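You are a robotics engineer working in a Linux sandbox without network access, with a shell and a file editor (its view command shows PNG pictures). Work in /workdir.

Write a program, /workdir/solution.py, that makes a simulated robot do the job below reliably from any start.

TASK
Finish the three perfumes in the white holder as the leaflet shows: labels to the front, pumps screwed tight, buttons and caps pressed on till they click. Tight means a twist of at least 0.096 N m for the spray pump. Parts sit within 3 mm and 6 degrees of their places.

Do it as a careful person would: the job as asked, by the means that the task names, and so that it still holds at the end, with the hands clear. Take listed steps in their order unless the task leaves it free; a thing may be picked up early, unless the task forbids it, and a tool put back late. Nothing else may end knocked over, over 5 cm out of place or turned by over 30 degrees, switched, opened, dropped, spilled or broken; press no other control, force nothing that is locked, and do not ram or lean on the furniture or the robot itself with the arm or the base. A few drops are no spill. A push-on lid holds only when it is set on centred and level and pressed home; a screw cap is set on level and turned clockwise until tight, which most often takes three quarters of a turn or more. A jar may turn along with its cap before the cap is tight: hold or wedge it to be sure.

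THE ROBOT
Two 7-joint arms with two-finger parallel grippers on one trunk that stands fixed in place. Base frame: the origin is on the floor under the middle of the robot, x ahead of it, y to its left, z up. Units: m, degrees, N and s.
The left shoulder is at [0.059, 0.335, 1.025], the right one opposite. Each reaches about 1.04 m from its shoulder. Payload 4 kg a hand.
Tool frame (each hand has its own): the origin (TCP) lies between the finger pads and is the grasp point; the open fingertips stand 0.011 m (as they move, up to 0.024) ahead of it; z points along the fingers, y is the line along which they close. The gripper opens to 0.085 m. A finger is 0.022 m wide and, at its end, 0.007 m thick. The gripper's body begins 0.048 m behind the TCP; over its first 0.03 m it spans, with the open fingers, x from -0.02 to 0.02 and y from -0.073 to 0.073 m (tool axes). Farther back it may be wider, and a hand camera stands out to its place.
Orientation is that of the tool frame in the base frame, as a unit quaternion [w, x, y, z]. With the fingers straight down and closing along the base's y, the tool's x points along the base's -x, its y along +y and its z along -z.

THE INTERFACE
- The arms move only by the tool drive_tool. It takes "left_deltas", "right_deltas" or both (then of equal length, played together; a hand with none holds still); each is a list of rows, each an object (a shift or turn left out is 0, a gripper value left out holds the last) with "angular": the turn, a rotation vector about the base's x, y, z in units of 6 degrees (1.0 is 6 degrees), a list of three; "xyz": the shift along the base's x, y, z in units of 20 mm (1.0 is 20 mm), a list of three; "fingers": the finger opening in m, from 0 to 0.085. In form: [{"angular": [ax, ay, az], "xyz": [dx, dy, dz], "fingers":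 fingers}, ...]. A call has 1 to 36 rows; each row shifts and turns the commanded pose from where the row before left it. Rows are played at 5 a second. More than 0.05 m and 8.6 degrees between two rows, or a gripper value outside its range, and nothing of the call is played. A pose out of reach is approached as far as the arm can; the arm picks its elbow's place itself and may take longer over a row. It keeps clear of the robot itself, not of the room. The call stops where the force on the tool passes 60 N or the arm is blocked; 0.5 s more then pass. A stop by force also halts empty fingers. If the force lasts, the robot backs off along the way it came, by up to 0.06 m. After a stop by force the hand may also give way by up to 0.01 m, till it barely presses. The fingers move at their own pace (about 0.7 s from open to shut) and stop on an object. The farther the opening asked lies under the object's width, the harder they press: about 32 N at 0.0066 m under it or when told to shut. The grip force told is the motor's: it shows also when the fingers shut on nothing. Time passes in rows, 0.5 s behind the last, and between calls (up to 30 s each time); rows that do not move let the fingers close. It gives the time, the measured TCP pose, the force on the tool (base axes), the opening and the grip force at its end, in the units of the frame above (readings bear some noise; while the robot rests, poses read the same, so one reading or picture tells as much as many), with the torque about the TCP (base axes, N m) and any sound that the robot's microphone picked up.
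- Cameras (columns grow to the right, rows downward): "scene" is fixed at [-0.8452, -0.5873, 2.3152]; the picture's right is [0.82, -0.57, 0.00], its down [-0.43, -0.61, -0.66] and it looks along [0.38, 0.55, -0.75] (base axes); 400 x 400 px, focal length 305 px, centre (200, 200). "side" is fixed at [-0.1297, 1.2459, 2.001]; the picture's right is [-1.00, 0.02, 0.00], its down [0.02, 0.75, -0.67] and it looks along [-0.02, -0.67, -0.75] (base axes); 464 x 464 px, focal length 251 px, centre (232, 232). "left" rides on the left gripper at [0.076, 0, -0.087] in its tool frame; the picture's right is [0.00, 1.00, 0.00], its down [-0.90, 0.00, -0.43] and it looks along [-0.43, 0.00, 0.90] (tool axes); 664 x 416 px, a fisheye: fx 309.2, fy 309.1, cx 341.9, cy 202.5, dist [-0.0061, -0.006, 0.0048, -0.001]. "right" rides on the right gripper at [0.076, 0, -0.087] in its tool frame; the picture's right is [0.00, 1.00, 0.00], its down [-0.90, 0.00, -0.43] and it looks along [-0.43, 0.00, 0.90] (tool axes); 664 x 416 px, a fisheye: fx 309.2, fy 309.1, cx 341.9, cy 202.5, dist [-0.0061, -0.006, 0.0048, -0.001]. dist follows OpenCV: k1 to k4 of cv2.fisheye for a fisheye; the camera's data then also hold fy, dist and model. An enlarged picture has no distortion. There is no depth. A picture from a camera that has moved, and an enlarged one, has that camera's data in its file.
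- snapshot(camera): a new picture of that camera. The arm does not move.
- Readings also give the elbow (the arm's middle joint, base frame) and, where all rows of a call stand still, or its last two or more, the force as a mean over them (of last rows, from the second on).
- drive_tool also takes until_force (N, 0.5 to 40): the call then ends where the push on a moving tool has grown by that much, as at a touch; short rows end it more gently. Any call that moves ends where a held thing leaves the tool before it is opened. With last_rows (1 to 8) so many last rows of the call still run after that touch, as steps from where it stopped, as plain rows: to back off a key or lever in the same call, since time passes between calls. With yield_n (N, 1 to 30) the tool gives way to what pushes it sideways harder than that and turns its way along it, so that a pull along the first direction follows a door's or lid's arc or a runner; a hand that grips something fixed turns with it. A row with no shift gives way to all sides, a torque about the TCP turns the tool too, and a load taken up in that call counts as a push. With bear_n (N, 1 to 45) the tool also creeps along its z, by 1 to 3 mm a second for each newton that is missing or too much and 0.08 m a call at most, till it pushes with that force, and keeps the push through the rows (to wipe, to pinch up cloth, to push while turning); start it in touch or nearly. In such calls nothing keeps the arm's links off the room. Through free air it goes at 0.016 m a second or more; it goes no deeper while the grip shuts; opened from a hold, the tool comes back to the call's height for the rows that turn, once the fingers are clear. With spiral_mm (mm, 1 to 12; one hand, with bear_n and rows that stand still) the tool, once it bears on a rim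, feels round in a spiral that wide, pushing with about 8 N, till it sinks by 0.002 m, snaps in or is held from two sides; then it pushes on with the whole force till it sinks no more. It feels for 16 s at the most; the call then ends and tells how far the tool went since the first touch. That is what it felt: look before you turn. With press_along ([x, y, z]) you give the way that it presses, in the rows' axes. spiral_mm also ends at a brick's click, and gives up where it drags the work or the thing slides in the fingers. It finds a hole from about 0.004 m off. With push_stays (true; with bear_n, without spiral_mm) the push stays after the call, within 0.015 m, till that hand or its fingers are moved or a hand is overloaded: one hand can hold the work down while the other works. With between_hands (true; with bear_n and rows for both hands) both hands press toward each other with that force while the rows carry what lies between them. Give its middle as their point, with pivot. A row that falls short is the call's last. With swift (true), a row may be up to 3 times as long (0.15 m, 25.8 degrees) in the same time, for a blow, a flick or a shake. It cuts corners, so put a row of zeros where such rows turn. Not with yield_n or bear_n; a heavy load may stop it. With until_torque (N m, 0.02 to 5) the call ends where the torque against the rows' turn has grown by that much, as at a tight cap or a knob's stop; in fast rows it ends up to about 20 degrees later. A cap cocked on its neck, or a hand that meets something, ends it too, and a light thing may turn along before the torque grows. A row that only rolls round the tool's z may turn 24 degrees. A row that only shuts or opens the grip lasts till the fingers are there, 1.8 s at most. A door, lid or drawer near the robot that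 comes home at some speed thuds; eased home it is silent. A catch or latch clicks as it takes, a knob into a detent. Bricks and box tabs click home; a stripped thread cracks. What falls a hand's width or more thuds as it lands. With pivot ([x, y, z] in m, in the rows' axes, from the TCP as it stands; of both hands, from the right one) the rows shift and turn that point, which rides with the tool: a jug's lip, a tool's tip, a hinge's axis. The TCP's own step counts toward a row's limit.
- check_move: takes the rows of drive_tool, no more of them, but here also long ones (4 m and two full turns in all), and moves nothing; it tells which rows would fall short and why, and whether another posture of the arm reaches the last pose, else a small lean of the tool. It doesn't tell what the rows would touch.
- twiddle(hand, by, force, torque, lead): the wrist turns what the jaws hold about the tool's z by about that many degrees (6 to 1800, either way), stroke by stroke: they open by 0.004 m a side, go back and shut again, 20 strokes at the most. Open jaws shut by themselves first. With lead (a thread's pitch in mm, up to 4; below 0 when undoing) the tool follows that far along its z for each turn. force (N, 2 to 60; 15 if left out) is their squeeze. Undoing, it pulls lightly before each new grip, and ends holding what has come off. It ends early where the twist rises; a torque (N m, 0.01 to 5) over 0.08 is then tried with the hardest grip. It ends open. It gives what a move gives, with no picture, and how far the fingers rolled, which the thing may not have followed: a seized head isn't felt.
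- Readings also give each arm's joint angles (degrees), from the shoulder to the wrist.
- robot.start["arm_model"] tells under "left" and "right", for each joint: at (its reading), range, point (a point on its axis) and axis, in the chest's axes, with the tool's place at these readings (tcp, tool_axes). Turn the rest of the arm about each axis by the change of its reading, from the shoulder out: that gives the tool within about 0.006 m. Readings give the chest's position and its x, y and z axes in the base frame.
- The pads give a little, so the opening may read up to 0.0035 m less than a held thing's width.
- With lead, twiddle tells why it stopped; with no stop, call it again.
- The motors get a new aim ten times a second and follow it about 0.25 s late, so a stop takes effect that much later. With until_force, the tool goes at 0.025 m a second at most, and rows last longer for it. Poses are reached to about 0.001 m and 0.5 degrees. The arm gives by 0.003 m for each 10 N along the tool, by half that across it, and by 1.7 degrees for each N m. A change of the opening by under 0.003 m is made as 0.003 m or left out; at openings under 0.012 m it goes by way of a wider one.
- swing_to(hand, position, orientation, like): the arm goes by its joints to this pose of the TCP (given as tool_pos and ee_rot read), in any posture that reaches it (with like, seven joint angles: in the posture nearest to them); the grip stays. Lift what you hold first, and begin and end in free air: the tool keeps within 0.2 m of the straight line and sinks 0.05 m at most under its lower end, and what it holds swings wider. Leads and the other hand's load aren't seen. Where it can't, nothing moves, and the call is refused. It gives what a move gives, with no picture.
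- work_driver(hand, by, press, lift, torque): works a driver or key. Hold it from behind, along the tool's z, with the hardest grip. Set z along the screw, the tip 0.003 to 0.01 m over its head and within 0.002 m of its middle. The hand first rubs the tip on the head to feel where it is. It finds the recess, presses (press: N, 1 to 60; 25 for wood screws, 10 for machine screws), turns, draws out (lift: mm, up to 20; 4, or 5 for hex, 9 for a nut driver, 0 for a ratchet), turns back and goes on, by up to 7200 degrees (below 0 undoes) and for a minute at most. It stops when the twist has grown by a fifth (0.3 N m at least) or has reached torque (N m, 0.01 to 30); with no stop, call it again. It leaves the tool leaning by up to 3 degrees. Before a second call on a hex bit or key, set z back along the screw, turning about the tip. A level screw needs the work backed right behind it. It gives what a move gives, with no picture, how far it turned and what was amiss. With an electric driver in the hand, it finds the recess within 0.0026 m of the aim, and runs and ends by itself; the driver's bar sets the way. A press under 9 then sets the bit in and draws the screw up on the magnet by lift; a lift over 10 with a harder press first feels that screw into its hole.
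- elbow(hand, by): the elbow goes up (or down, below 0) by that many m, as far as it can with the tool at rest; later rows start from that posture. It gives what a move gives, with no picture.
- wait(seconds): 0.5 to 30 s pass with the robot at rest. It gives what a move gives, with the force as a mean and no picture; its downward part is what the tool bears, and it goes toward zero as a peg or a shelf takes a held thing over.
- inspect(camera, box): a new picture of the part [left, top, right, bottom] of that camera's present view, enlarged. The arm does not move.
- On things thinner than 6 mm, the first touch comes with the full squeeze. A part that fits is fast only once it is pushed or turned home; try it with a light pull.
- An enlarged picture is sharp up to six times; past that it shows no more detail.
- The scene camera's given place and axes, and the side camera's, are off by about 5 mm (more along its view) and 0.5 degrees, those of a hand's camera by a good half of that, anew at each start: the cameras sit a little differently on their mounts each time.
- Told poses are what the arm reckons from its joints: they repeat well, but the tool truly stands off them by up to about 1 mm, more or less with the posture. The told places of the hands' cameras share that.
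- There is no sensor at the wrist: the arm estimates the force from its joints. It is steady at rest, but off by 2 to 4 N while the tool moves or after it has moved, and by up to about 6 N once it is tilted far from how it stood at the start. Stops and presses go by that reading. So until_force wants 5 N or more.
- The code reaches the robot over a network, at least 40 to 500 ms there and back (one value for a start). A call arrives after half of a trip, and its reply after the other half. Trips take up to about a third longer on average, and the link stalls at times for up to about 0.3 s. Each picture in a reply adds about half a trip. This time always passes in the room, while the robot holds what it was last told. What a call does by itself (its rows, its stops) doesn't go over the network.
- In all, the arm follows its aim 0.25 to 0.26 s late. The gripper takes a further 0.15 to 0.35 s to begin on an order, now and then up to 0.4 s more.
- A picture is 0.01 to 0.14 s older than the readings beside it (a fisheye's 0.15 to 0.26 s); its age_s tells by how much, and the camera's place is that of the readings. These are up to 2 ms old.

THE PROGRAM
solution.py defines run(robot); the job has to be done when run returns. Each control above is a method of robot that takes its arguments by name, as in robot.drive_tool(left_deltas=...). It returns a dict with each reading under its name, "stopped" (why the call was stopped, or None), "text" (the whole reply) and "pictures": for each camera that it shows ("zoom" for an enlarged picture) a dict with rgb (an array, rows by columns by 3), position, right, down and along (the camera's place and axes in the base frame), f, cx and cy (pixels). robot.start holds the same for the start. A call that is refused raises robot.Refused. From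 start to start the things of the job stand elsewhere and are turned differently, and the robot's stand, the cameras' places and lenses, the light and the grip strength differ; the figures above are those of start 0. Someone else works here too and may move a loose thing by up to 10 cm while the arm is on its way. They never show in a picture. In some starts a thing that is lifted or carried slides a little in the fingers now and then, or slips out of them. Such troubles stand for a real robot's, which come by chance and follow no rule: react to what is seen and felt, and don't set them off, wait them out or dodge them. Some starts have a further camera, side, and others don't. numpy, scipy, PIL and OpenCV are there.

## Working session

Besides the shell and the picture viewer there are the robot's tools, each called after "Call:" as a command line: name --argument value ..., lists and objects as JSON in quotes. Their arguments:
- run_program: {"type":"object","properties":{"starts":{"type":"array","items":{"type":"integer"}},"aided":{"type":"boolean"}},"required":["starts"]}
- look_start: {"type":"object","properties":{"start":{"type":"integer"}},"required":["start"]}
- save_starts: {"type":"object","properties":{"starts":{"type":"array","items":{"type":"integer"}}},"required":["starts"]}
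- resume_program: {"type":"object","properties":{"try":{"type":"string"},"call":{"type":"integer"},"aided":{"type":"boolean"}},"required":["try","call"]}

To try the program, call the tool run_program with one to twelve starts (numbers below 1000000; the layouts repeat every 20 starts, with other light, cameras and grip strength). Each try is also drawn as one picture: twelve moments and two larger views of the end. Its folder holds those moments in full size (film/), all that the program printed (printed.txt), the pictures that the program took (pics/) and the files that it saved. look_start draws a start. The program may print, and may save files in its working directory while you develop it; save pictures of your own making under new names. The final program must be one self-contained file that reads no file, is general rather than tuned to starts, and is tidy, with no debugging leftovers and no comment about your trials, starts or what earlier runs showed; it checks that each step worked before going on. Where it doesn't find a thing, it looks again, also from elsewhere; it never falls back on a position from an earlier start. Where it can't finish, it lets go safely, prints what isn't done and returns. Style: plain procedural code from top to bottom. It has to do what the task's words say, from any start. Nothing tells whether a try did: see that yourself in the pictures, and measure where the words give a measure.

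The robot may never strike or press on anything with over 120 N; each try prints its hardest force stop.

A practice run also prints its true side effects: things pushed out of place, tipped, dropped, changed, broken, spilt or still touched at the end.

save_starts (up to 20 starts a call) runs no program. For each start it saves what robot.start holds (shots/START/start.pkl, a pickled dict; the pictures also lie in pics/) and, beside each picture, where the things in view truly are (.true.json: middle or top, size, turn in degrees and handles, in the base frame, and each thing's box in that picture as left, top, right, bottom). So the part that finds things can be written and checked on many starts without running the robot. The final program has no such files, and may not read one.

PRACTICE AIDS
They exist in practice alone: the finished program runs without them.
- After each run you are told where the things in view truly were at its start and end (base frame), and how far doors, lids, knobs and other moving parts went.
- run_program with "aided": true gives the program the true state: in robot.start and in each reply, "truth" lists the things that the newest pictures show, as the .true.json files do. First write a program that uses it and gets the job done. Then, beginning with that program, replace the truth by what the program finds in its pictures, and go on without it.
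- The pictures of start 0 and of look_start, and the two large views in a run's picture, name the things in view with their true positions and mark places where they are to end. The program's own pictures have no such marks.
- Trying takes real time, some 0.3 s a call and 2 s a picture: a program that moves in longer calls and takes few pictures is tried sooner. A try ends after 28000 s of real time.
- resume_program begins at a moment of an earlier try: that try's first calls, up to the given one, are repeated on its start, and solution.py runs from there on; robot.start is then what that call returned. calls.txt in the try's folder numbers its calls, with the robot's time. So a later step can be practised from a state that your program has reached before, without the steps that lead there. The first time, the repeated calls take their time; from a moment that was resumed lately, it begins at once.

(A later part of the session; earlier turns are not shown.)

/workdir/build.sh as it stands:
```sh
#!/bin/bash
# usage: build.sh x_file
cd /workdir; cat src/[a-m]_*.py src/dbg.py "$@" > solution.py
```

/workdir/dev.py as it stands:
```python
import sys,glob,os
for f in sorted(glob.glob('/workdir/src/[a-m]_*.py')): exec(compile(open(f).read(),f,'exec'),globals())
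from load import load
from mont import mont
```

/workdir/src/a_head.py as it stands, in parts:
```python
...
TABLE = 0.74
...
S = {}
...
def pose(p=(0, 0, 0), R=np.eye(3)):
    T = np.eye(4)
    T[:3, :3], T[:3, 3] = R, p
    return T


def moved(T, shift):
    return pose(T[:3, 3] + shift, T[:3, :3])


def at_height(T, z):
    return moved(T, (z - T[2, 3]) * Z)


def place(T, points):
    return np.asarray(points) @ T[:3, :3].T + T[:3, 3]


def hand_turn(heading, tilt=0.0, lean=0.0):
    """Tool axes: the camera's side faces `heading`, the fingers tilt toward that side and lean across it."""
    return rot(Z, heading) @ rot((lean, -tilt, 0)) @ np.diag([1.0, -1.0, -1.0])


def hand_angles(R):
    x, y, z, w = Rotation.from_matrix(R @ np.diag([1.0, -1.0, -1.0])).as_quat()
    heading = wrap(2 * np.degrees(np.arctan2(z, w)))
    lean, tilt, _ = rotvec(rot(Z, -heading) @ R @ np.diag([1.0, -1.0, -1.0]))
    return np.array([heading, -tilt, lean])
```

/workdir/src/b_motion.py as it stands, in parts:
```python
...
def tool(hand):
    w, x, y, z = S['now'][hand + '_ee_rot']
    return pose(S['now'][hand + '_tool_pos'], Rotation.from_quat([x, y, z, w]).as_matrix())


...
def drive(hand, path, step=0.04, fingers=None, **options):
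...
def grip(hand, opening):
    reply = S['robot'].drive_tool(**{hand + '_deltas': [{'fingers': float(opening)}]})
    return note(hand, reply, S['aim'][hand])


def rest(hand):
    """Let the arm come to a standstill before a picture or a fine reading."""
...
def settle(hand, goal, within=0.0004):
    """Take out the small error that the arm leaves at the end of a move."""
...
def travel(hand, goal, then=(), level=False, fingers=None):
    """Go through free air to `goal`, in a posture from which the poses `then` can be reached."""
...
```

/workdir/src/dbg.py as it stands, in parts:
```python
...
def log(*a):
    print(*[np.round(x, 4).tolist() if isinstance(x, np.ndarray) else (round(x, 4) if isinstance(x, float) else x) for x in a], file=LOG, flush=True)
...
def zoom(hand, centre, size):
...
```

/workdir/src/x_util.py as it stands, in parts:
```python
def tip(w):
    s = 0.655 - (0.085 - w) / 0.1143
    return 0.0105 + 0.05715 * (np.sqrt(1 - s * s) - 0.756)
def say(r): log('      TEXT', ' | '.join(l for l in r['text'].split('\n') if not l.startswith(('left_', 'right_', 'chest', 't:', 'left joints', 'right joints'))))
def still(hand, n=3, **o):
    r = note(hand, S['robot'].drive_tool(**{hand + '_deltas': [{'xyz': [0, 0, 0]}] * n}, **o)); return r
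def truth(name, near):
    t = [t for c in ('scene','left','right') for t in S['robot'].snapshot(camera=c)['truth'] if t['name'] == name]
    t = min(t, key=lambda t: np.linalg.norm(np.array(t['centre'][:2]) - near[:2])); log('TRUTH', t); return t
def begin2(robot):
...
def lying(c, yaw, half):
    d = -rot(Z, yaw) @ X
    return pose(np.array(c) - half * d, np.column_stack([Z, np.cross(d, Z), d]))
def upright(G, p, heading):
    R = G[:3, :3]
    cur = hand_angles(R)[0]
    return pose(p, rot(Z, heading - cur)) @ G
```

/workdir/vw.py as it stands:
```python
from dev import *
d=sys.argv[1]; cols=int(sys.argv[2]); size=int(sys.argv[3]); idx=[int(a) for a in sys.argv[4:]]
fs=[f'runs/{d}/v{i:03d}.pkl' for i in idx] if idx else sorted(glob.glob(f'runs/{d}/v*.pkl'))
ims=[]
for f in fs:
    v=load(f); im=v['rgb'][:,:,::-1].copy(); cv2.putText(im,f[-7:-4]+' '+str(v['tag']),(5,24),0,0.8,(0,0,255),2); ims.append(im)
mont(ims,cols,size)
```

```bash
cd /workdir && tail -32 runs/013_start1/log.txt | cut -c1-330; python3 vw.py 013_start1 4 450
```

```text
  zoom 2 right over button
    r 315.0 [0.5728, -0.0938, 0.9201] [-44.0, -0.0, 0.0] err [-0.8, -0.3, 0.1] F [0.2, -0.1, 0.3] M [0.11, -0.03, -0.01] w 0.0127  
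    r 316.5 [0.5731, -0.0937, 0.9203] [-44.0, -0.0, 0.0] err [-0.5, -0.2, 0.3] F [0.4, 0.0, 0.9] M [0.11, 0.06, 0.02] w 0.0127  
  zoom 3 right held
    r 322.1 [0.6661, -0.0552, 0.9096] [9.9, 89.9, 0.1] err [-0.6, -1.1, -1.2] F [-3.6, 6.3, 0.5] M [0.37, 0.43, -0.68] w 0.0127  
True
    r 323.4 [0.6661, -0.0548, 0.8599] [10.1, 90.0, 0.0] err [-0.6, -0.7, -0.9] F [-2.3, 6.6, 1.4] M [0.36, 0.55, -0.68] w 0.0127  
    r 324.9 [0.6658, -0.0551, 0.8595] [9.9, 89.9, 0.1] err [-0.9, -1.0, -1.3] F [-2.5, 5.7, 1.2] M [0.21, 0.5, -0.52] w 0.0127  
    r 326.7 [0.6664, -0.0541, 0.8612] [9.9, 89.9, 0.0] err [-0.9, -0.8, -0.6] F [-3.7, 4.6, 0.9] M [0.23, 0.35, -0.57] w 0.0127  
    r 328.2 [0.6667, -0.0532, 0.8613] [9.9, 89.9, 0.1] err [-0.6, 0.1, -0.5] F [-3.5, 4.5, 0.3] M [0.19, 0.28, -0.58] w 0.0127  
    r 329.3 [0.6665, -0.0544, 0.8615] [9.9, 89.9, 0.0] err [-0.8, -0.3, 0.1] F [-3.1, 6.3, 0.7] M [0.18, 0.39, -0.69] w 0.0127  
    r 330.8 [0.6664, -0.0542, 0.8612] [9.9, 89.9, 0.0] err [-0.9, -0.1, -0.2] F [-3.1, 6.3, 0.7] M [0.18, 0.4, -0.7] w 0.0127  
    r 332.0 [0.6664, -0.0542, 0.8613] [9.9, 89.9, 0.1] err [-1.1, -0.2, 0.2] F [-3.1, 6.2, 0.6] M [0.18, 0.39, -0.68] w 0.0127  
    r 333.5 [0.6664, -0.0542, 0.8613] [9.9, 89.9, 0.1] err [-1.1, -0.2, 0.2] F [-3.2, 6.3, 0.6] M [0.18, 0.39, -0.68] w 0.0127  
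  zoom 4 right over stem
TRUTH {'name': 'spray button', 'centre': [0.685, -0.051, 0.856], 'size': [0.013, 0.013, 0.016], 'yaw': -173.0, 'tilt': 180, 'foot_top_z': [0.848, 0.864]}
PRESS
    r 337.2 [0.6663, -0.0541, 0.8566] [9.8, 90.3, 0.3] err [-0.4, 0.0, 11.8] F [-2.9, 5.5, 1.8] M [0.07, 0.38, -0.52] w 0.0127 stopped in row 1 (right hand): the force on the tool changed by as much as was asked; the commanded pose now lies on the row's line, as far along as the tool got 
      TEXT stopped in row 1 (right hand): the force on the tool changed by as much as was asked; the commanded pose now lies on the row's line, as far along as the tool got
    r 338.7 [0.6663, -0.054, 0.8567] [9.9, 90.3, 0.2] err [0.0, 0.1, 0.1] F [-2.8, 5.5, 1.8] M [0.06, 0.42, -0.51] w 0.0127  
  zoom 5 right over stem
TRUTH {'name': 'spray button', 'centre': [0.685, -0.051, 0.851], 'size': [0.013, 0.013, 0.016], 'yaw': -173.0, 'tilt': 180, 'foot_top_z': [0.843, 0.86]}
    r 343.2 [0.6662, -0.054, 0.8564] [9.6, 90.6, 0.4] err None F [-3.1, 4.5, 9.7] M [0.08, 0.19, -0.5] w 0.0127  
      TEXT 
    r 344.8 [0.6661, -0.054, 0.8564] [9.6, 90.6, 0.4] err [-0.1, 0.0, 0.0] F [-3.2, 4.4, 9.9] M [0.08, 0.22, -0.49] w 0.0127  
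  zoom 6 right over stem
TRUTH {'name': 'spray button', 'centre': [0.684, -0.051, 0.851], 'size': [0.013, 0.013, 0.016], 'yaw': -174.0, 'tilt': 179, 'foot_top_z': [0.843, 0.859]}
    r 349.9 [0.6658, -0.0539, 0.846] [9.5, 91.2, 0.5] err None F [-3.3, 3.9, 17.6] M [0.43, 0.24, -0.19] w 0.0125  
      TEXT 
    r 351.4 [0.6657, -0.0539, 0.846] [9.5, 91.2, 0.5] err [-0.1, 0.0, 0.0] F [-3.6, 4.0, 17.6] M [0.42, 0.24, -0.19] w 0.0125  
  zoom 7 right over stem
TRUTH {'name': 'spray button', 'centre': [0.683, -0.051, 0.851], 'size': [0.013, 0.013, 0.016], 'yaw': 173.0, 'tilt': 175, 'foot_top_z': [0.842, 0.86]}
```

View /workdir/view/a.png

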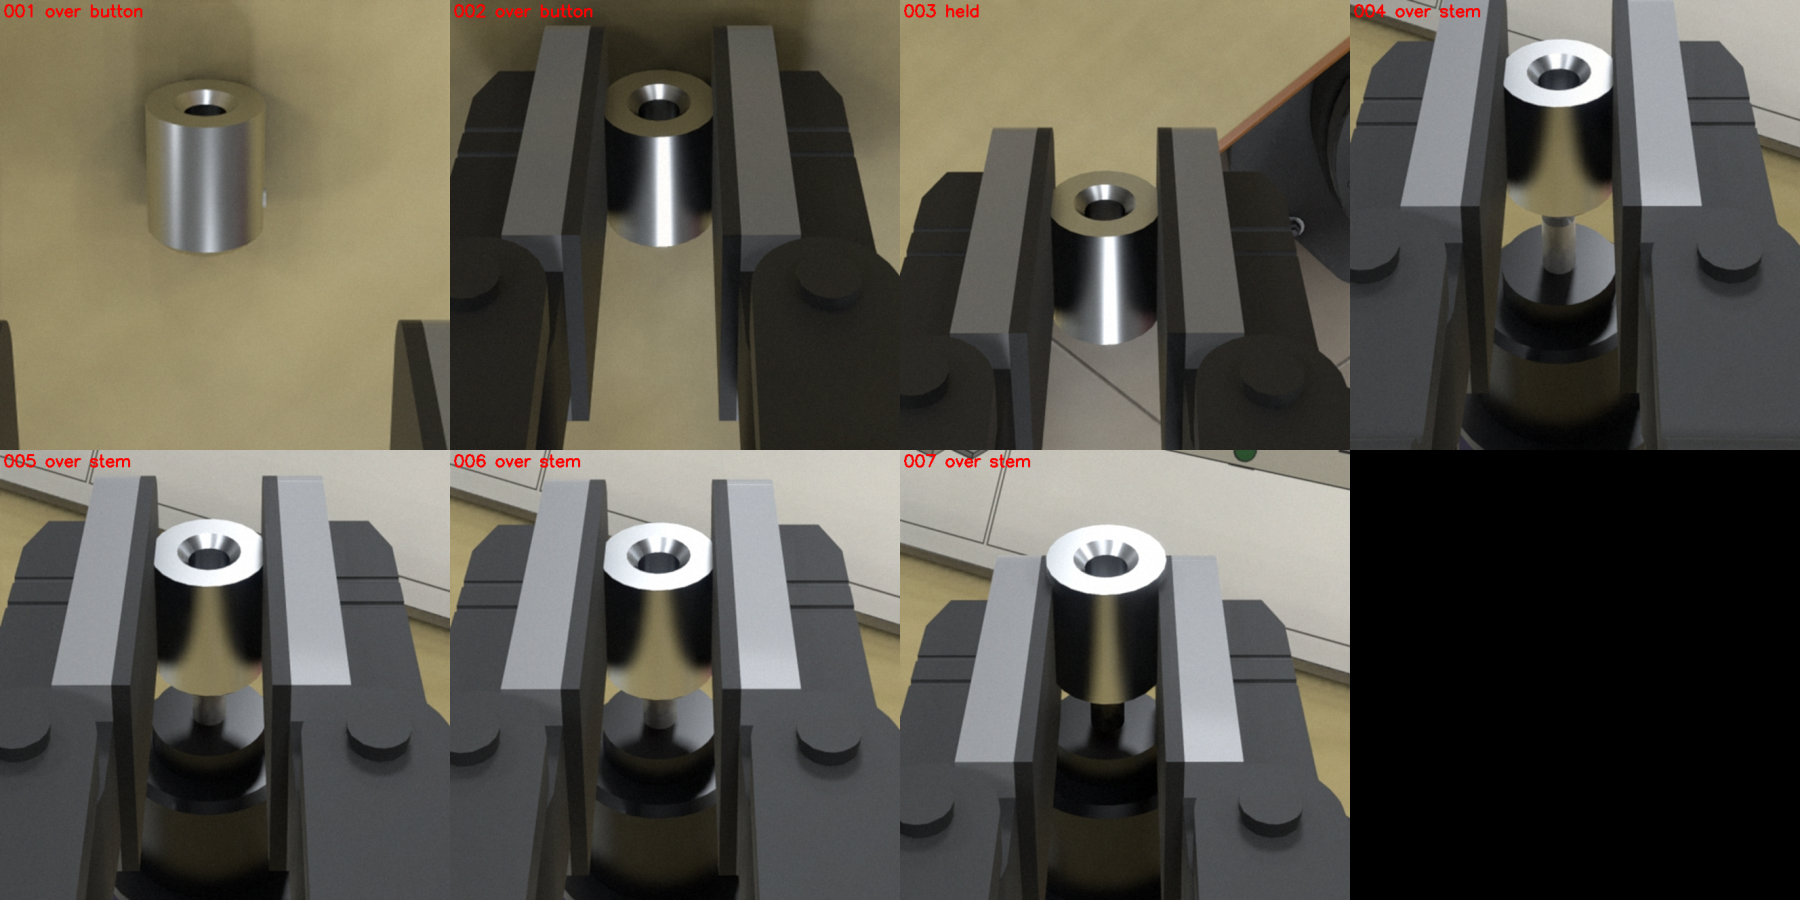

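```bash
cd /workdir && cat > src/x_exp5.py <<'E'
def run(robot):
    begin2(robot)
    h = 'right'
    N = np.array([0.685, -0.0505, 0.844])
    grip(h, 0.035); drive(h, [moved(tool(h), 0.08 * Z)])
    P = pose([0.577, 0.127, TABLE])
    T = pose(place(P, [0, 0, 0.003 + tip(0.013)]), hand_turn(40, 0))
    log(travel(h, moved(T, 0.09 * Z), fingers=0.03)); S['tag'] = 'over button'; zoom(h, P[:3, 3], 0.05)
    drive(h, [T]); settle(h, T); grip(h, 0.005); rest(h); zoom(h, P[:3, 3], 0.05)
    G = np.linalg.inv(P) @ tool(h)
    drive(h, [at_height(T, 0.92)]); S['tag'] = 'held'; zoom(h, place(tool(h), [0, 0, 0.02]), 0.05)
    Q = upright(G, N + 0.004 * Z, 10)
    log(travel(h, moved(Q, 0.03 * Z))); drive(h, [Q]); settle(h, Q); S['tag'] = 'over stem'; zoom(h, N, 0.05)
    truth('spray button', N)
    log('PRESS'); say(drive(h, [moved(Q, -0.016 * Z)], until_force=5)); rest(h); zoom(h, N, 0.05)
    truth('spray button', N)
    for f in (6, 10, 14):
        say(still(h, bear_n=f, press_along=[0, 0, -1], n=8)); rest(h); truth('spray button', N)
    zoom(h, N, 0.05)
    grip(h, 0.03); drive(h, [moved(tool(h), 0.04 * Z)]); zoom(h, N, 0.05); truth('spray button', N)
    travel(h, pose((0.5, -0.45, 1.05), hand_turn(0, 0)))
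    h = 'left'
    P = lying([0.768, 0.100, 0.756], -11, 0.023)
    T = pose(place(P, [0, 0, 0.033]), hand_turn(-11, 40)); T = moved(T, -0.009 * T[:3, 2])
    log(travel(h, moved(T, 0.1 * Z), fingers=0.052)); S['tag'] = 'over cap'; zoom(h, P[:3, 3], 0.1)
    drive(h, [T]); settle(h, T); grip(h, 0.022); rest(h); zoom(h, P[:3, 3], 0.1)
    G = np.linalg.inv(P) @ tool(h)
    drive(h, [at_height(T, 0.92)]); S['tag'] = 'held'; zoom(h, place(tool(h), [0, 0, 0.01]), 0.08)
    Q = upright(G, N + 0.014 * Z, 170)
    log(hand_angles(Q[:3, :3]), travel(h, moved(Q, 0.03 * Z))); drive(h, [Q]); settle(h, Q); S['tag'] = 'over pump'; zoom(h, N, 0.1)
    truth('tall overcap', N)
    log('PRESS'); say(drive(h, [moved(Q, -0.05 * Z)], until_force=5)); rest(h); zoom(h, N, 0.1)
    truth('tall overcap', N)
    for f in (6, 10, 14, 18, 24):
        say(still(h, bear_n=f, press_along=[0, 0, -1], n=8)); rest(h); truth('tall overcap', N)
    zoom(h, N, 0.1)
E
sed -i "s/log('TRUTH', t)/log('TRUTH', t['centre'], t['yaw'], t['tilt'], t['foot_top_z'])/" src/x_util.py
./build.sh src/x_util.py src/x_exp5.py
```

```text
(no output)
```

Call:
resume_program --try "011_start1" --call 151 --aided true

```text
start 1: the program ran to its end; ended at 430 s after 119 calls; force stops 0; side effects: pf cap2 is still touched; picture: runs/014_start1/film.png
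truly, at the start (base frame, m): square bottle middle [0.594, 0.376, 0.78], turned 89.0 degrees; square bottle middle [0.656, 0.229, 0.78], turned -69.0 degrees; square bottle middle [0.665, 0.315, 0.78], turned 93.0 degrees; spray pump middle [0.586, -0.343, 0.787], turned -104.0 degrees; spray button middle [0.636, -0.116, 0.746], turned -5.0 degrees; tall overcap middle [0.754, -0.147, 0.756], turned -142.0 degrees; spray pump middle [0.636, -0.166, 0.758], turned -43.0 degrees; spray button middle [0.57, -0.09, 0.746], turned 136.0 degrees; tall overcap middle [0.515, -0.326, 0.756], turned 110.0 degrees; spray pump middle [0.599, -0.287, 0.787], turned -104.0 degrees; spray button middle [0.577, 0.127, 0.748], turned -68.0 degrees; tall overcap middle [0.768, 0.1, 0.756], turned -11.0 degrees; pump rest middle [0.599, -0.287, 0.77], turned -104.0 degrees
truly, at the end (base frame, m): square bottle middle [0.685, 0.11, 0.788], turned -91.0 degrees; square bottle middle [0.685, 0.03, 0.788], turned -90.0 degrees; square bottle middle [0.686, -0.05, 0.788], turned -90.0 degrees; spray pump middle [0.586, -0.343, 0.787], turned -104.0 degrees; spray button middle [0.636, -0.116, 0.746], turned -5.0 degrees; tall overcap middle [0.754, -0.147, 0.756], turned -142.0 degrees; spray pump middle [0.636, -0.166, 0.758], turned -43.0 degrees; spray button middle [0.57, -0.09, 0.746], turned 136.0 degrees; tall overcap middle [0.515, -0.326, 0.756], turned 110.0 degrees; spray pump middle [0.686, -0.05, 0.802], turned -178.0 degrees; tall overcap middle [0.686, -0.05, 0.84], turned 168.0 degrees; pump rest middle [0.599, -0.287, 0.77], turned -104.0 degrees; leaflet middle [0.973, 0.042, 0.873], turned -109.0 degrees
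```

```bash
cd /workdir && grep -B2 -E "TRUTH|False" runs/014_start1/log.txt | grep -v "^--" | cut -c1-230; grep -i -E "sound|click" runs/014_start1/log.txt | cut -c1-300; python3 vw.py 014_start1 5 360
```

```text
    r 313.6 [0.6852, -0.0505, 0.8752] [10.2, 0.5, 0.1] err [0.3, -0.0, -0.1] F [0.5, -1.7, 1.5] M [0.29, 0.22, 0.08] w 0.0127  
  zoom 4 right over stem
TRUTH [0.686, -0.05, 0.856] -98.0 0 [0.848, 0.864]
    r 318.9 [0.6856, -0.0506, 0.8659] [10.2, 0.4, 0.1] err [0.0, 0.0, 0.0] F [1.1, -1.0, 3.0] M [0.15, 0.37, 0.0] w 0.0127  
  zoom 5 right over stem
TRUTH [0.686, -0.051, 0.847] -98.0 0 [0.839, 0.855]
      TEXT 
    r 325.0 [0.6858, -0.0503, 0.8657] [10.2, 0.5, 0.1] err [0.4, 0.0, 0.0] F [0.6, -1.1, 6.6] M [-0.05, 0.26, 0.02] w 0.0127  
TRUTH [0.686, -0.05, 0.847] -98.0 1 [0.838, 0.855]
      TEXT heard: snap
    r 330.6 [0.6854, -0.0503, 0.8645] [10.2, 0.6, 0.1] err [-0.6, 0.0, -0.1] F [-0.6, -1.3, 9.8] M [0.12, 0.25, 0.02] w 0.0127  
TRUTH [0.686, -0.05, 0.845] -98.0 1 [0.837, 0.854]
      TEXT 
    r 336.3 [0.6859, -0.0501, 0.8645] [10.2, 0.7, 0.2] err [0.0, 0.0, 0.0] F [-2.0, -1.1, 13.0] M [0.03, 0.35, -0.03] w 0.0127  
TRUTH [0.686, -0.05, 0.845] -98.0 0 [0.837, 0.854]
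    r 343.3 [0.6847, -0.05, 0.8951] [10.2, 0.1, 0.1] err [-0.9, 0.1, -9.4] F [-0.1, -0.4, 0.6] M [0.03, 0.01, -0.03] w 0.0305  
  zoom 7 right over stem
TRUTH [0.686, -0.05, 0.846] -98.0 0 [0.838, 0.854]
    l 393.0 [0.6646, -0.0434, 0.8934] [169.7, -50.8, -0.1] err [-0.1, 0.2, -0.9] F [3.3, -1.1, -0.9] M [0.44, -0.04, 0.01] w 0.032  {'stops so far': 1}
  zoom 11 left over pump
TRUTH [0.686, -0.048, 0.879] 168.0 2 [0.856, 0.903]
    l 399.5 [0.6644, -0.0448, 0.8553] [169.7, -50.8, -0.1] err [-0.1, 0.1, 0.1] F [3.5, -2.5, -0.5] M [0.46, -0.26, -0.02] w 0.032  {'stops so far': 1}
  zoom 12 left over pump
TRUTH [0.685, -0.049, 0.841] 168.0 1 [0.818, 0.865]
      TEXT stops so far: 1
    l 405.7 [0.6645, -0.0449, 0.8547] [169.7, -51.3, 0.0] err [0.0, 0.0, 0.0] F [2.5, -1.9, 6.3] M [0.2, -0.23, -0.14] w 0.032  {'stops so far': 1}
TRUTH [0.686, -0.049, 0.841] 168.0 1 [0.817, 0.864]
      TEXT heard: snap | stops so far: 1
    l 411.4 [0.665, -0.0451, 0.8536] [169.8, -51.5, -0.1] err [0.1, 0.0, 0.0] F [1.3, -2.2, 10.3] M [0.19, -0.31, -0.13] w 0.032  {'stops so far': 1}
TRUTH [0.686, -0.049, 0.84] 168.0 1 [0.817, 0.863]
      TEXT stops so far: 1
    l 417.0 [0.6654, -0.0452, 0.8534] [169.8, -51.7, 0.1] err [0.0, 0.0, 0.0] F [0.2, -2.0, 14.0] M [0.22, -0.29, -0.12] w 0.032  {'stops so far': 1}
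TRUTH [0.687, -0.049, 0.84] 168.0 1 [0.817, 0.863]
      TEXT stops so far: 1
    l 422.6 [0.6663, -0.0455, 0.8532] [169.9, -52.1, 0.3] err [0.1, 0.0, 0.0] F [-0.1, -2.0, 17.8] M [0.28, -0.45, -0.01] w 0.032  {'stops so far': 1}
TRUTH [0.687, -0.05, 0.84] 168.0 1 [0.817, 0.864]
      TEXT stops so far: 1
    l 428.1 [0.6658, -0.0459, 0.848] [170.2, -52.4, 0.5] err [-0.4, 0.0, -0.4] F [-0.3, -1.5, 21.1] M [0.2, -0.41, 0.04] w 0.032  {'stops so far': 1}
TRUTH [0.686, -0.05, 0.84] 168.0 0 [0.817, 0.863]
```

View /workdir/view/a.png

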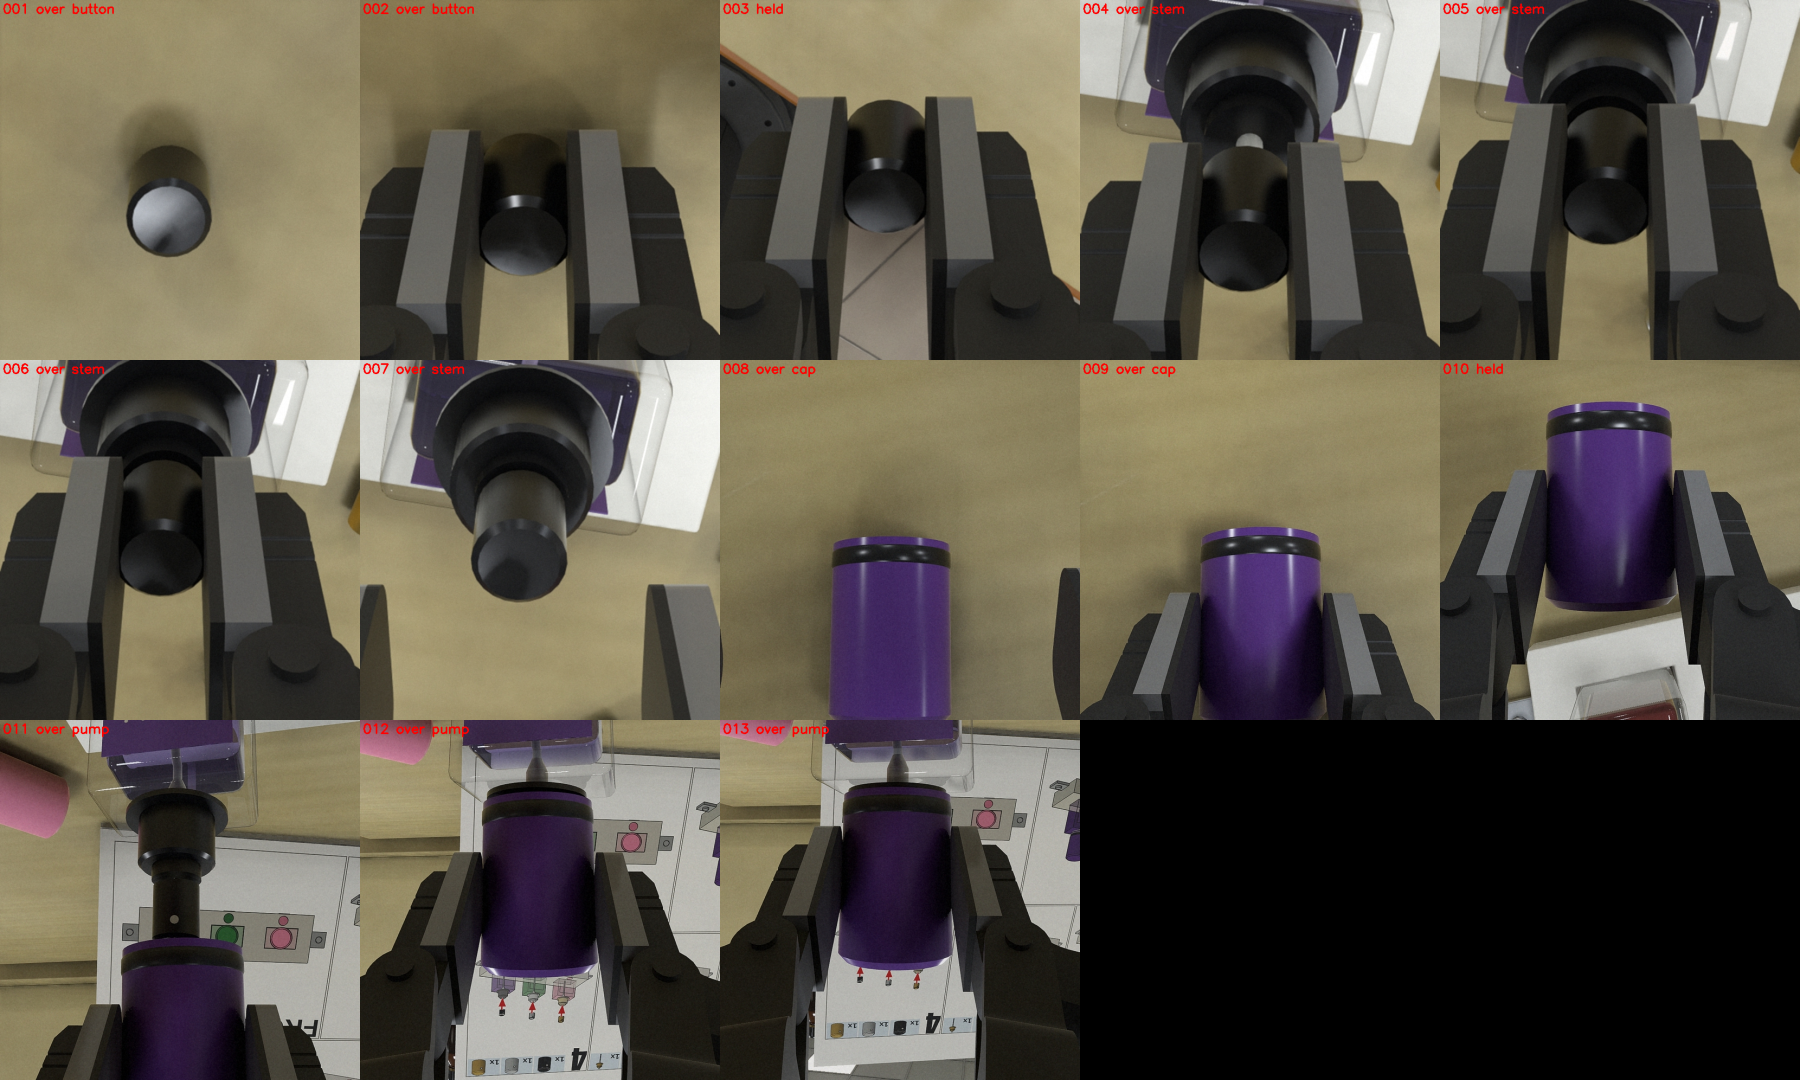

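```bash
cd /workdir && grep -n -m1 -B8 -A6 "stops so far" runs/014_start1/log.txt | cut -c1-420; grep -m2 heard runs/014_start1/log.txt | cut -c1-300
```

```text
46-    l 352.9 [0.7532, 0.1031, 0.8638] [-10.9, 40.0, -0.3] err [0.7, 0.1, 0.9] F [1.5, -0.6, -1.9] M [0.22, -0.21, -0.08] w 0.052  
47-True
48-    l 354.4 [0.7522, 0.1028, 0.8631] [-11.0, 40.0, -0.3] err [-0.3, -0.2, 0.2] F [1.2, -0.8, -1.8] M [0.1, -0.18, -0.15] w 0.052  
49-  zoom 8 left over cap
50-    l 356.4 [0.7553, 0.1007, 0.7802] [-11.0, 39.8, -0.5] err [2.8, -2.3, 17.3] F [-1.3, -0.7, 19.0] M [0.44, 1.1, 0.05] w 0.052  
51-    l 357.9 [0.7554, 0.1002, 0.7791] [-11.0, 39.3, -0.7] err [2.9, -2.8, 16.2] F [-0.1, -1.1, 18.3] M [0.44, 1.06, 0.03] w 0.052  
52-    l 359.0 [0.7553, 0.1003, 0.7786] [-10.8, 39.0, -0.6] err [5.1, -5.0, 28.7] F [0.2, -1.9, 28.8] M [0.32, 1.71, 0.09] w 0.0525  
53-    l 360.6 [0.7548, 0.1003, 0.7781] [-10.8, 38.7, -0.6] err [4.6, -5.0, 28.2] F [-0.8, -2.7, 29.6] M [0.57, 1.73, 0.17] w 0.052  
54:    l 362.1 [0.755, 0.1004, 0.7775] [-10.3, 37.3, -0.9] err [6.6, -7.0, 39.7] F [1.1, -2.1, 1.7] M [0.43, 0.06, 0.1] w 0.052 stopped in row 1 (left hand): the arm was blocked (hand on something outside); the commanded pose is now the measured one {'stops so far': 1}
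55-    l 363.7 [0.7556, 0.0999, 0.7788] [-10.6, 38.4, -0.8] err [0.6, -0.5, 1.3] F [0.1, -1.6, 2.1] M [0.55, 0.11, 0.08] w 0.052  {'stops so far': 1}
56-    l 364.8 [0.755, 0.0999, 0.7779] [-10.6, 38.2, -0.9] err [2.5, -3.0, 13.1] F [-1.1, -2.3, 14.0] M [0.51, 0.75, 0.03] w 0.052  {'stops so far': 1}
57-    l 366.6 [0.7547, 0.0999, 0.7774] [-10.4, 38.1, -1.0] err [2.2, -3.0, 12.6] F [-1.2, -2.7, 13.8] M [0.29, 0.7, 0.16] w 0.032  {'stops so far': 1}
58-    l 368.2 [0.7548, 0.1, 0.7774] [-10.4, 38.1, -1.0] err [2.3, -2.9, 12.6] F [-1.1, -2.3, 13.8] M [0.34, 0.72, 0.17] w 0.032  {'stops so far': 1}
59-  zoom 9 left over cap
60-    l 370.4 [0.753, 0.1036, 0.919] [-11.7, 41.1, 0.2] err [0.5, 0.6, -1.0] F [2.1, -1.5, -1.1] M [0.27, -0.15, -0.08] w 0.032  {'stops so far': 1}
    r 329.1 [0.686, -0.0503, 0.8646] [10.1, 0.5, 0.1] err None F [-1.2, -1.0, 9.9] M [-0.04, 0.26, 0.26] w 0.0127  {'heard': 'snap'}
      TEXT heard: snap
```

```bash
cd /workdir && cat > src/x_exp5.py <<'E'
def run(robot):
    begin2(robot)
    h = 'right'
    N = np.array([0.6853, -0.0503, 0.844])
    grip(h, 0.035); drive(h, [moved(tool(h), 0.08 * Z)])
    P = pose([0.577, 0.127, TABLE])
    T = pose(place(P, [0, 0, 0.003 + tip(0.013)]), hand_turn(40, 0))
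    log(travel(h, moved(T, 0.09 * Z), fingers=0.03))
    drive(h, [T]); settle(h, T); grip(h, 0.005); rest(h)
    G = np.linalg.inv(P) @ tool(h)
    drive(h, [at_height(T, 0.92)])
    Q = upright(G, N + 0.003 * Z, -100)
    log(travel(h, moved(Q, 0.03 * Z)))
    for off in (0.001, 0.002, 0.003):
        Q1 = moved(Q, off * X)
        drive(h, [Q1]); settle(h, Q1); log('OFF', off); truth('spray button', N)
        drive(h, [moved(Q1, -0.012 * Z)], until_force=5); rest(h)
        truth('spray button', N)
        if off < 0.003: drive(h, [moved(tool(h), 0.012 * Z)]); rest(h)
    say(still(h, bear_n=12, spiral_mm=4, press_along=[0, 0, -1])); rest(h); truth('spray button', N)
    say(still(h, bear_n=12, press_along=[0, 0, -1], n=8)); rest(h); truth('spray button', N)
    drive(h, [moved(S['aim'][h], 0.003 * Z)], yield_n=1); rest(h)
    grip(h, 0.03); drive(h, [moved(S['aim'][h], 0.04 * Z)]); zoom(h, N, 0.05); truth('spray button', N)
E
./build.sh src/x_util.py src/x_exp5.py
```

```text
(no output)
```

Call:
resume_program --try "011_start1" --call 151 --aided true

```text
start 1: the program crashed; ended at 314 s after 18 calls; force stops 0; side effects: none; picture: runs/015_start1/film.png
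truly, at the start (base frame, m): square bottle middle [0.594, 0.376, 0.78], turned 89.0 degrees; square bottle middle [0.656, 0.229, 0.78], turned -69.0 degrees; square bottle middle [0.665, 0.315, 0.78], turned 93.0 degrees; spray pump middle [0.586, -0.343, 0.787], turned -104.0 degrees; spray button middle [0.636, -0.116, 0.746], turned -5.0 degrees; tall overcap middle [0.754, -0.147, 0.756], turned -142.0 degrees; spray pump middle [0.636, -0.166, 0.758], turned -43.0 degrees; spray button middle [0.57, -0.09, 0.746], turned 136.0 degrees; tall overcap middle [0.515, -0.326, 0.756], turned 110.0 degrees; spray pump middle [0.599, -0.287, 0.787], turned -104.0 degrees; spray button middle [0.577, 0.127, 0.748], turned -68.0 degrees; tall overcap middle [0.768, 0.1, 0.756], turned -11.0 degrees; pump rest middle [0.599, -0.287, 0.77], turned -104.0 degrees
truly, at the end (base frame, m): square bottle middle [0.685, 0.11, 0.788], turned -90.0 degrees; square bottle middle [0.685, 0.03, 0.788], turned -90.0 degrees; square bottle middle [0.685, -0.051, 0.788], turned -89.0 degrees; spray pump middle [0.586, -0.343, 0.787], turned -104.0 degrees; spray button middle [0.636, -0.116, 0.746], turned -5.0 degrees; tall overcap middle [0.754, -0.147, 0.756], turned -142.0 degrees; spray pump middle [0.636, -0.166, 0.758], turned -43.0 degrees; spray button middle [0.57, -0.09, 0.746], turned 136.0 degrees; tall overcap middle [0.515, -0.326, 0.756], turned 110.0 degrees; spray pump middle [0.685, -0.051, 0.803], turned -176.0 degrees; spray button middle [0.53, -0.03, 0.748], turned -98.0 degrees; tall overcap middle [0.768, 0.1, 0.756], turned -11.0 degrees; pressure gauge middle [0.605, 0.515, 0.766], turned -90.0 degrees; pump rest middle [0.599, -0.287, 0.77], turned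 -104.0 degrees; gauge rest middle [0.605, 0.515, 0.748], turned -90.0 degrees; inlet frame middle [0.565, 0.65, 0.746], turned -90.0 degrees
Traceback (most recent call last):
  File "solution.py", line 313, in run
    log(travel(h, moved(Q, 0.03 * Z)))
        ~~~~~~^^^^^^^^^^^^^^^^^^^^^^^
  File "solution.py", line 188, in travel
    raise Trouble('a move was stopped: %s' % S['now']['stopped'])
<run_path>.Trouble: a move was stopped: stopped in row 12 (right hand): the held thing left the tool; the commanded pose is now the measured one
```

```bash
cd /workdir && sed -n '/OFF/,$p' runs/015_start1/log.txt | sed 's/M \[[^]]*\]//' | cut -c1-260
```

```text
(no output)
```

```bash
cd /workdir && cat runs/015_start1/log.txt | sed 's/M \[[^]]*\]//' | cut -c1-300; cat runs/015_start1/calls.txt | tail -12 | tr '\n' ';'
```

```text
    r 291.2 [0.6845, -0.0504, 0.8431] [63.3, -0.3, 1.0] err [0.0, 0.0, 0.0] F [-0.5, 0.2, 0.7]  w 0.036  
    r 292.6 [0.6842, -0.0505, 0.9238] [63.3, -0.2, 0.9] err [-0.3, -0.1, 0.7] F [-1.2, -0.6, 1.4]  w 0.036  
    r 295.0 [0.5774, 0.1273, 0.8574] [39.8, 0.0, -0.3] err [0.4, 0.3, -0.0] F [0.7, 0.4, 0.6]  w 0.03  
True
    r 296.6 [0.5771, 0.1265, 0.7679] [39.9, -0.0, 0.0] err [0.1, -0.5, 0.5] F [-0.3, 0.5, 0.6]  w 0.03  
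    r 298.2 [0.577, 0.1267, 0.768] [40.0, 0.0, 0.1] err [0.0, -0.3, 0.6] F [-0.3, 0.4, 0.9]  w 0.03  
    r 299.3 [0.5773, 0.1269, 0.767] [40.0, 0.0, 0.1] err [0.3, -0.3, 0.0] F [0.4, 0.6, 0.6]  w 0.03  
    r 300.8 [0.5773, 0.127, 0.7671] [40.0, 0.0, 0.1] err [0.3, -0.2, 0.1] F [0.5, 0.5, 0.8]  w 0.03  
    r 301.9 [0.5773, 0.1269, 0.7671] [40.0, 0.0, 0.1] err [0.5, -0.3, -0.1] F [0.3, 0.5, 0.6]  w 0.03  
    r 303.5 [0.5773, 0.1269, 0.7671] [40.0, 0.0, 0.1] err [0.5, -0.3, -0.1] F [0.4, 0.6, 0.6]  w 0.03  
    r 304.6 [0.5762, 0.1273, 0.7682] [40.0, 0.0, 0.1] err [-0.3, -0.0, 0.7] F [0.3, 0.5, -0.1]  w 0.03  
    r 306.7 [0.5763, 0.1273, 0.7681] [40.0, 0.0, 0.1] err [-0.2, -0.0, 0.6] F [0.4, 0.4, -0.2]  w 0.0127  
    r 308.3 [0.5763, 0.1273, 0.7681] [40.0, 0.0, 0.1] err [-0.2, -0.0, 0.6] F [0.3, 0.5, -0.2]  w 0.0127  
    r 310.0 [0.5764, 0.1262, 0.9203] [39.9, 0.0, 0.1] err [-0.6, -0.8, 0.3] F [-0.7, -0.4, -0.1]  w 0.0127  
    r 313.4 [0.5279, -0.0291, 0.9501] [-4.0, -0.2, -0.0] err [-158.1, 21.0, 45.0] F [-0.4, -1.1, 0.0]  w 0.0 stopped in row 12 (right hand): the held thing left the tool; the commanded pose is now the measured one {'heard': 'thud'}
158 296.6 s drive_tool;159 298.2 s wait;160 299.3 s drive_tool;161 300.8 s wait;162 301.9 s drive_tool;163 303.5 s wait;164 304.6 s drive_tool;165 306.7 s drive_tool;166 308.3 s wait;167 310.0 s drive_tool;168 310.4 s check_move;169 313.4 s drive_tool;
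```

View /workdir/runs/015_start1/film.png

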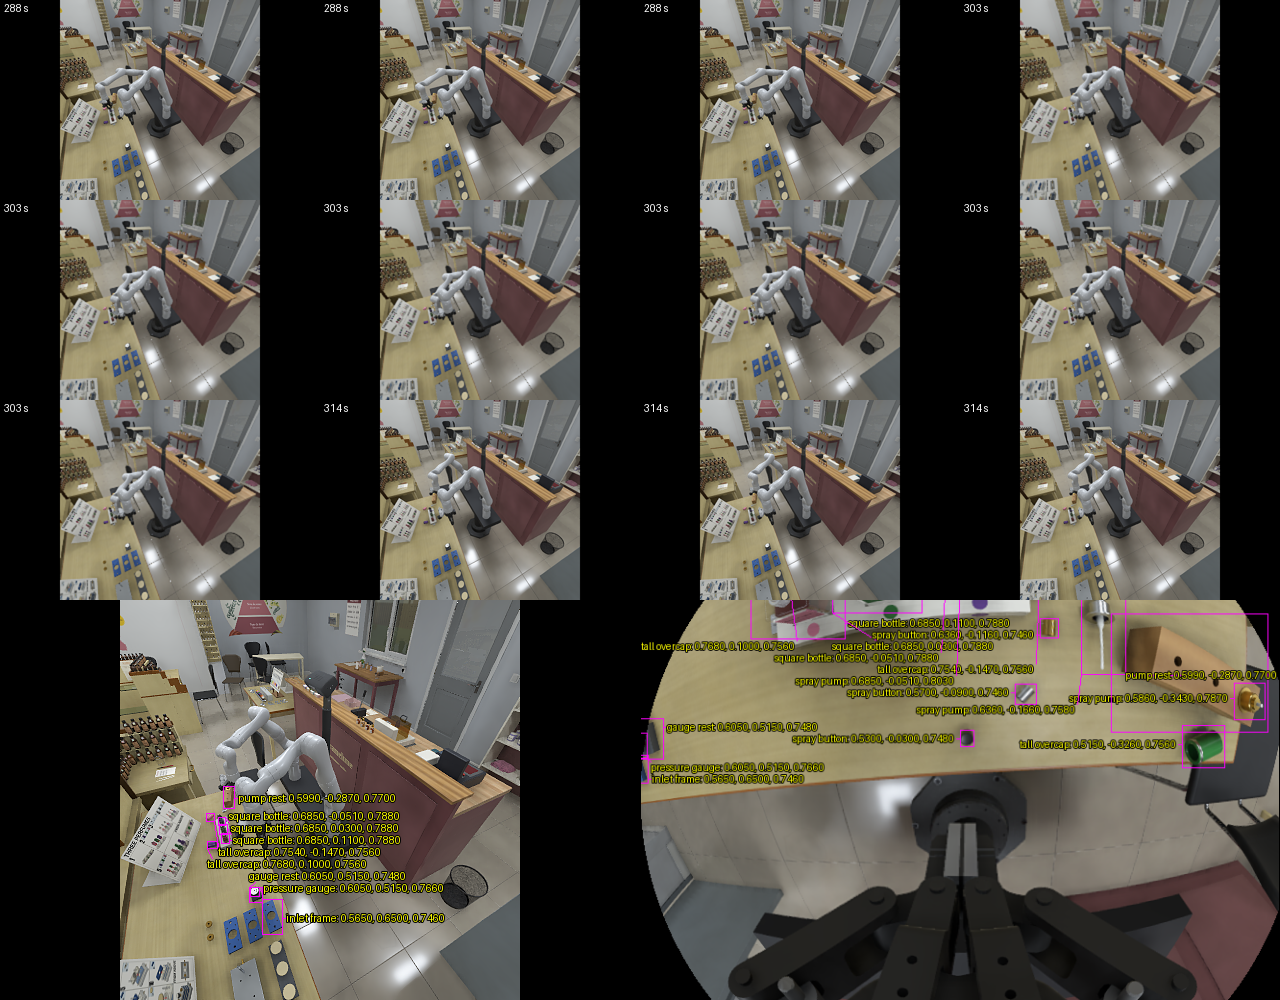

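```bash
cd /workdir && python3 - <<'E'
s=open('src/x_exp5.py').read()
a=s.index("    P = pose([0.577"); b=s.index("    for off in")
s=s[:a]+'''    for k in range(3):
        P = pose(np.r_[truth('spray button', np.array([0.55, 0.08]))['centre'][:2], TABLE])
        T = pose(place(P, [0, 0, 0.003 + tip(0.013)]), hand_turn(40, 0))
        log(travel(h, moved(T, 0.09 * Z), fingers=0.03))
        drive(h, [T]); settle(h, T); grip(h, 0.005); rest(h)
        G = np.linalg.inv(P) @ tool(h)
        drive(h, [at_height(T, 0.92)])
        Q = upright(G, N + 0.003 * Z, -70)
        try: log(travel(h, moved(Q, 0.03 * Z))); break
        except Trouble: log('DROP')
'''+s[b:]
open('src/x_exp5.py','w').write(s)
E
./build.sh src/x_util.py src/x_exp5.py
```

```text
(no output)
```

Call:
resume_program --try "011_start1" --call 151 --aided true

```text
start 1: the program ran to its end; ended at 395 s after 81 calls; force stops 0; side effects: none; picture: runs/016_start1/film.png
truly, at the start (base frame, m): square bottle middle [0.594, 0.376, 0.78], turned 89.0 degrees; square bottle middle [0.656, 0.229, 0.78], turned -69.0 degrees; square bottle middle [0.665, 0.315, 0.78], turned 93.0 degrees; spray pump middle [0.586, -0.343, 0.787], turned -104.0 degrees; spray button middle [0.636, -0.116, 0.746], turned -5.0 degrees; tall overcap middle [0.754, -0.147, 0.756], turned -142.0 degrees; spray pump middle [0.636, -0.166, 0.758], turned -43.0 degrees; spray button middle [0.57, -0.09, 0.746], turned 136.0 degrees; tall overcap middle [0.515, -0.326, 0.756], turned 110.0 degrees; spray pump middle [0.599, -0.287, 0.787], turned -104.0 degrees; spray button middle [0.577, 0.127, 0.748], turned -68.0 degrees; tall overcap middle [0.768, 0.1, 0.756], turned -11.0 degrees;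 pump rest middle [0.599, -0.287, 0.77], turned -104.0 degrees
truly, at the end (base frame, m): square bottle middle [0.685, 0.11, 0.788], turned -90.0 degrees; square bottle middle [0.685, 0.03, 0.788], turned -90.0 degrees; square bottle middle [0.685, -0.05, 0.788], turned -90.0 degrees; spray pump middle [0.586, -0.343, 0.787], turned -104.0 degrees; spray button middle [0.636, -0.116, 0.746], turned -5.0 degrees; tall overcap middle [0.754, -0.147, 0.756], turned -142.0 degrees; spray pump middle [0.636, -0.166, 0.758], turned -43.0 degrees; spray button middle [0.57, -0.09, 0.746], turned 136.0 degrees; tall overcap middle [0.515, -0.326, 0.756], turned 110.0 degrees; spray pump middle [0.685, -0.05, 0.803], turned -178.0 degrees; spray button middle [0.822, -0.033, 0.746], turned 41.0 degrees; tall overcap middle [0.768, 0.1, 0.756], turned -11.0 degrees; pump rest middle [0.599, -0.287, 0.77], turned -104.0 degrees; pressure gauge middle [0.605, 0.515, 0.766], turned -90.0 degrees; leaflet middle [0.973, 0.042, 0.873], turned -109.0 degrees; gauge rest middle [0.605, 0.515, 0.748], turned -90.0 degrees
```

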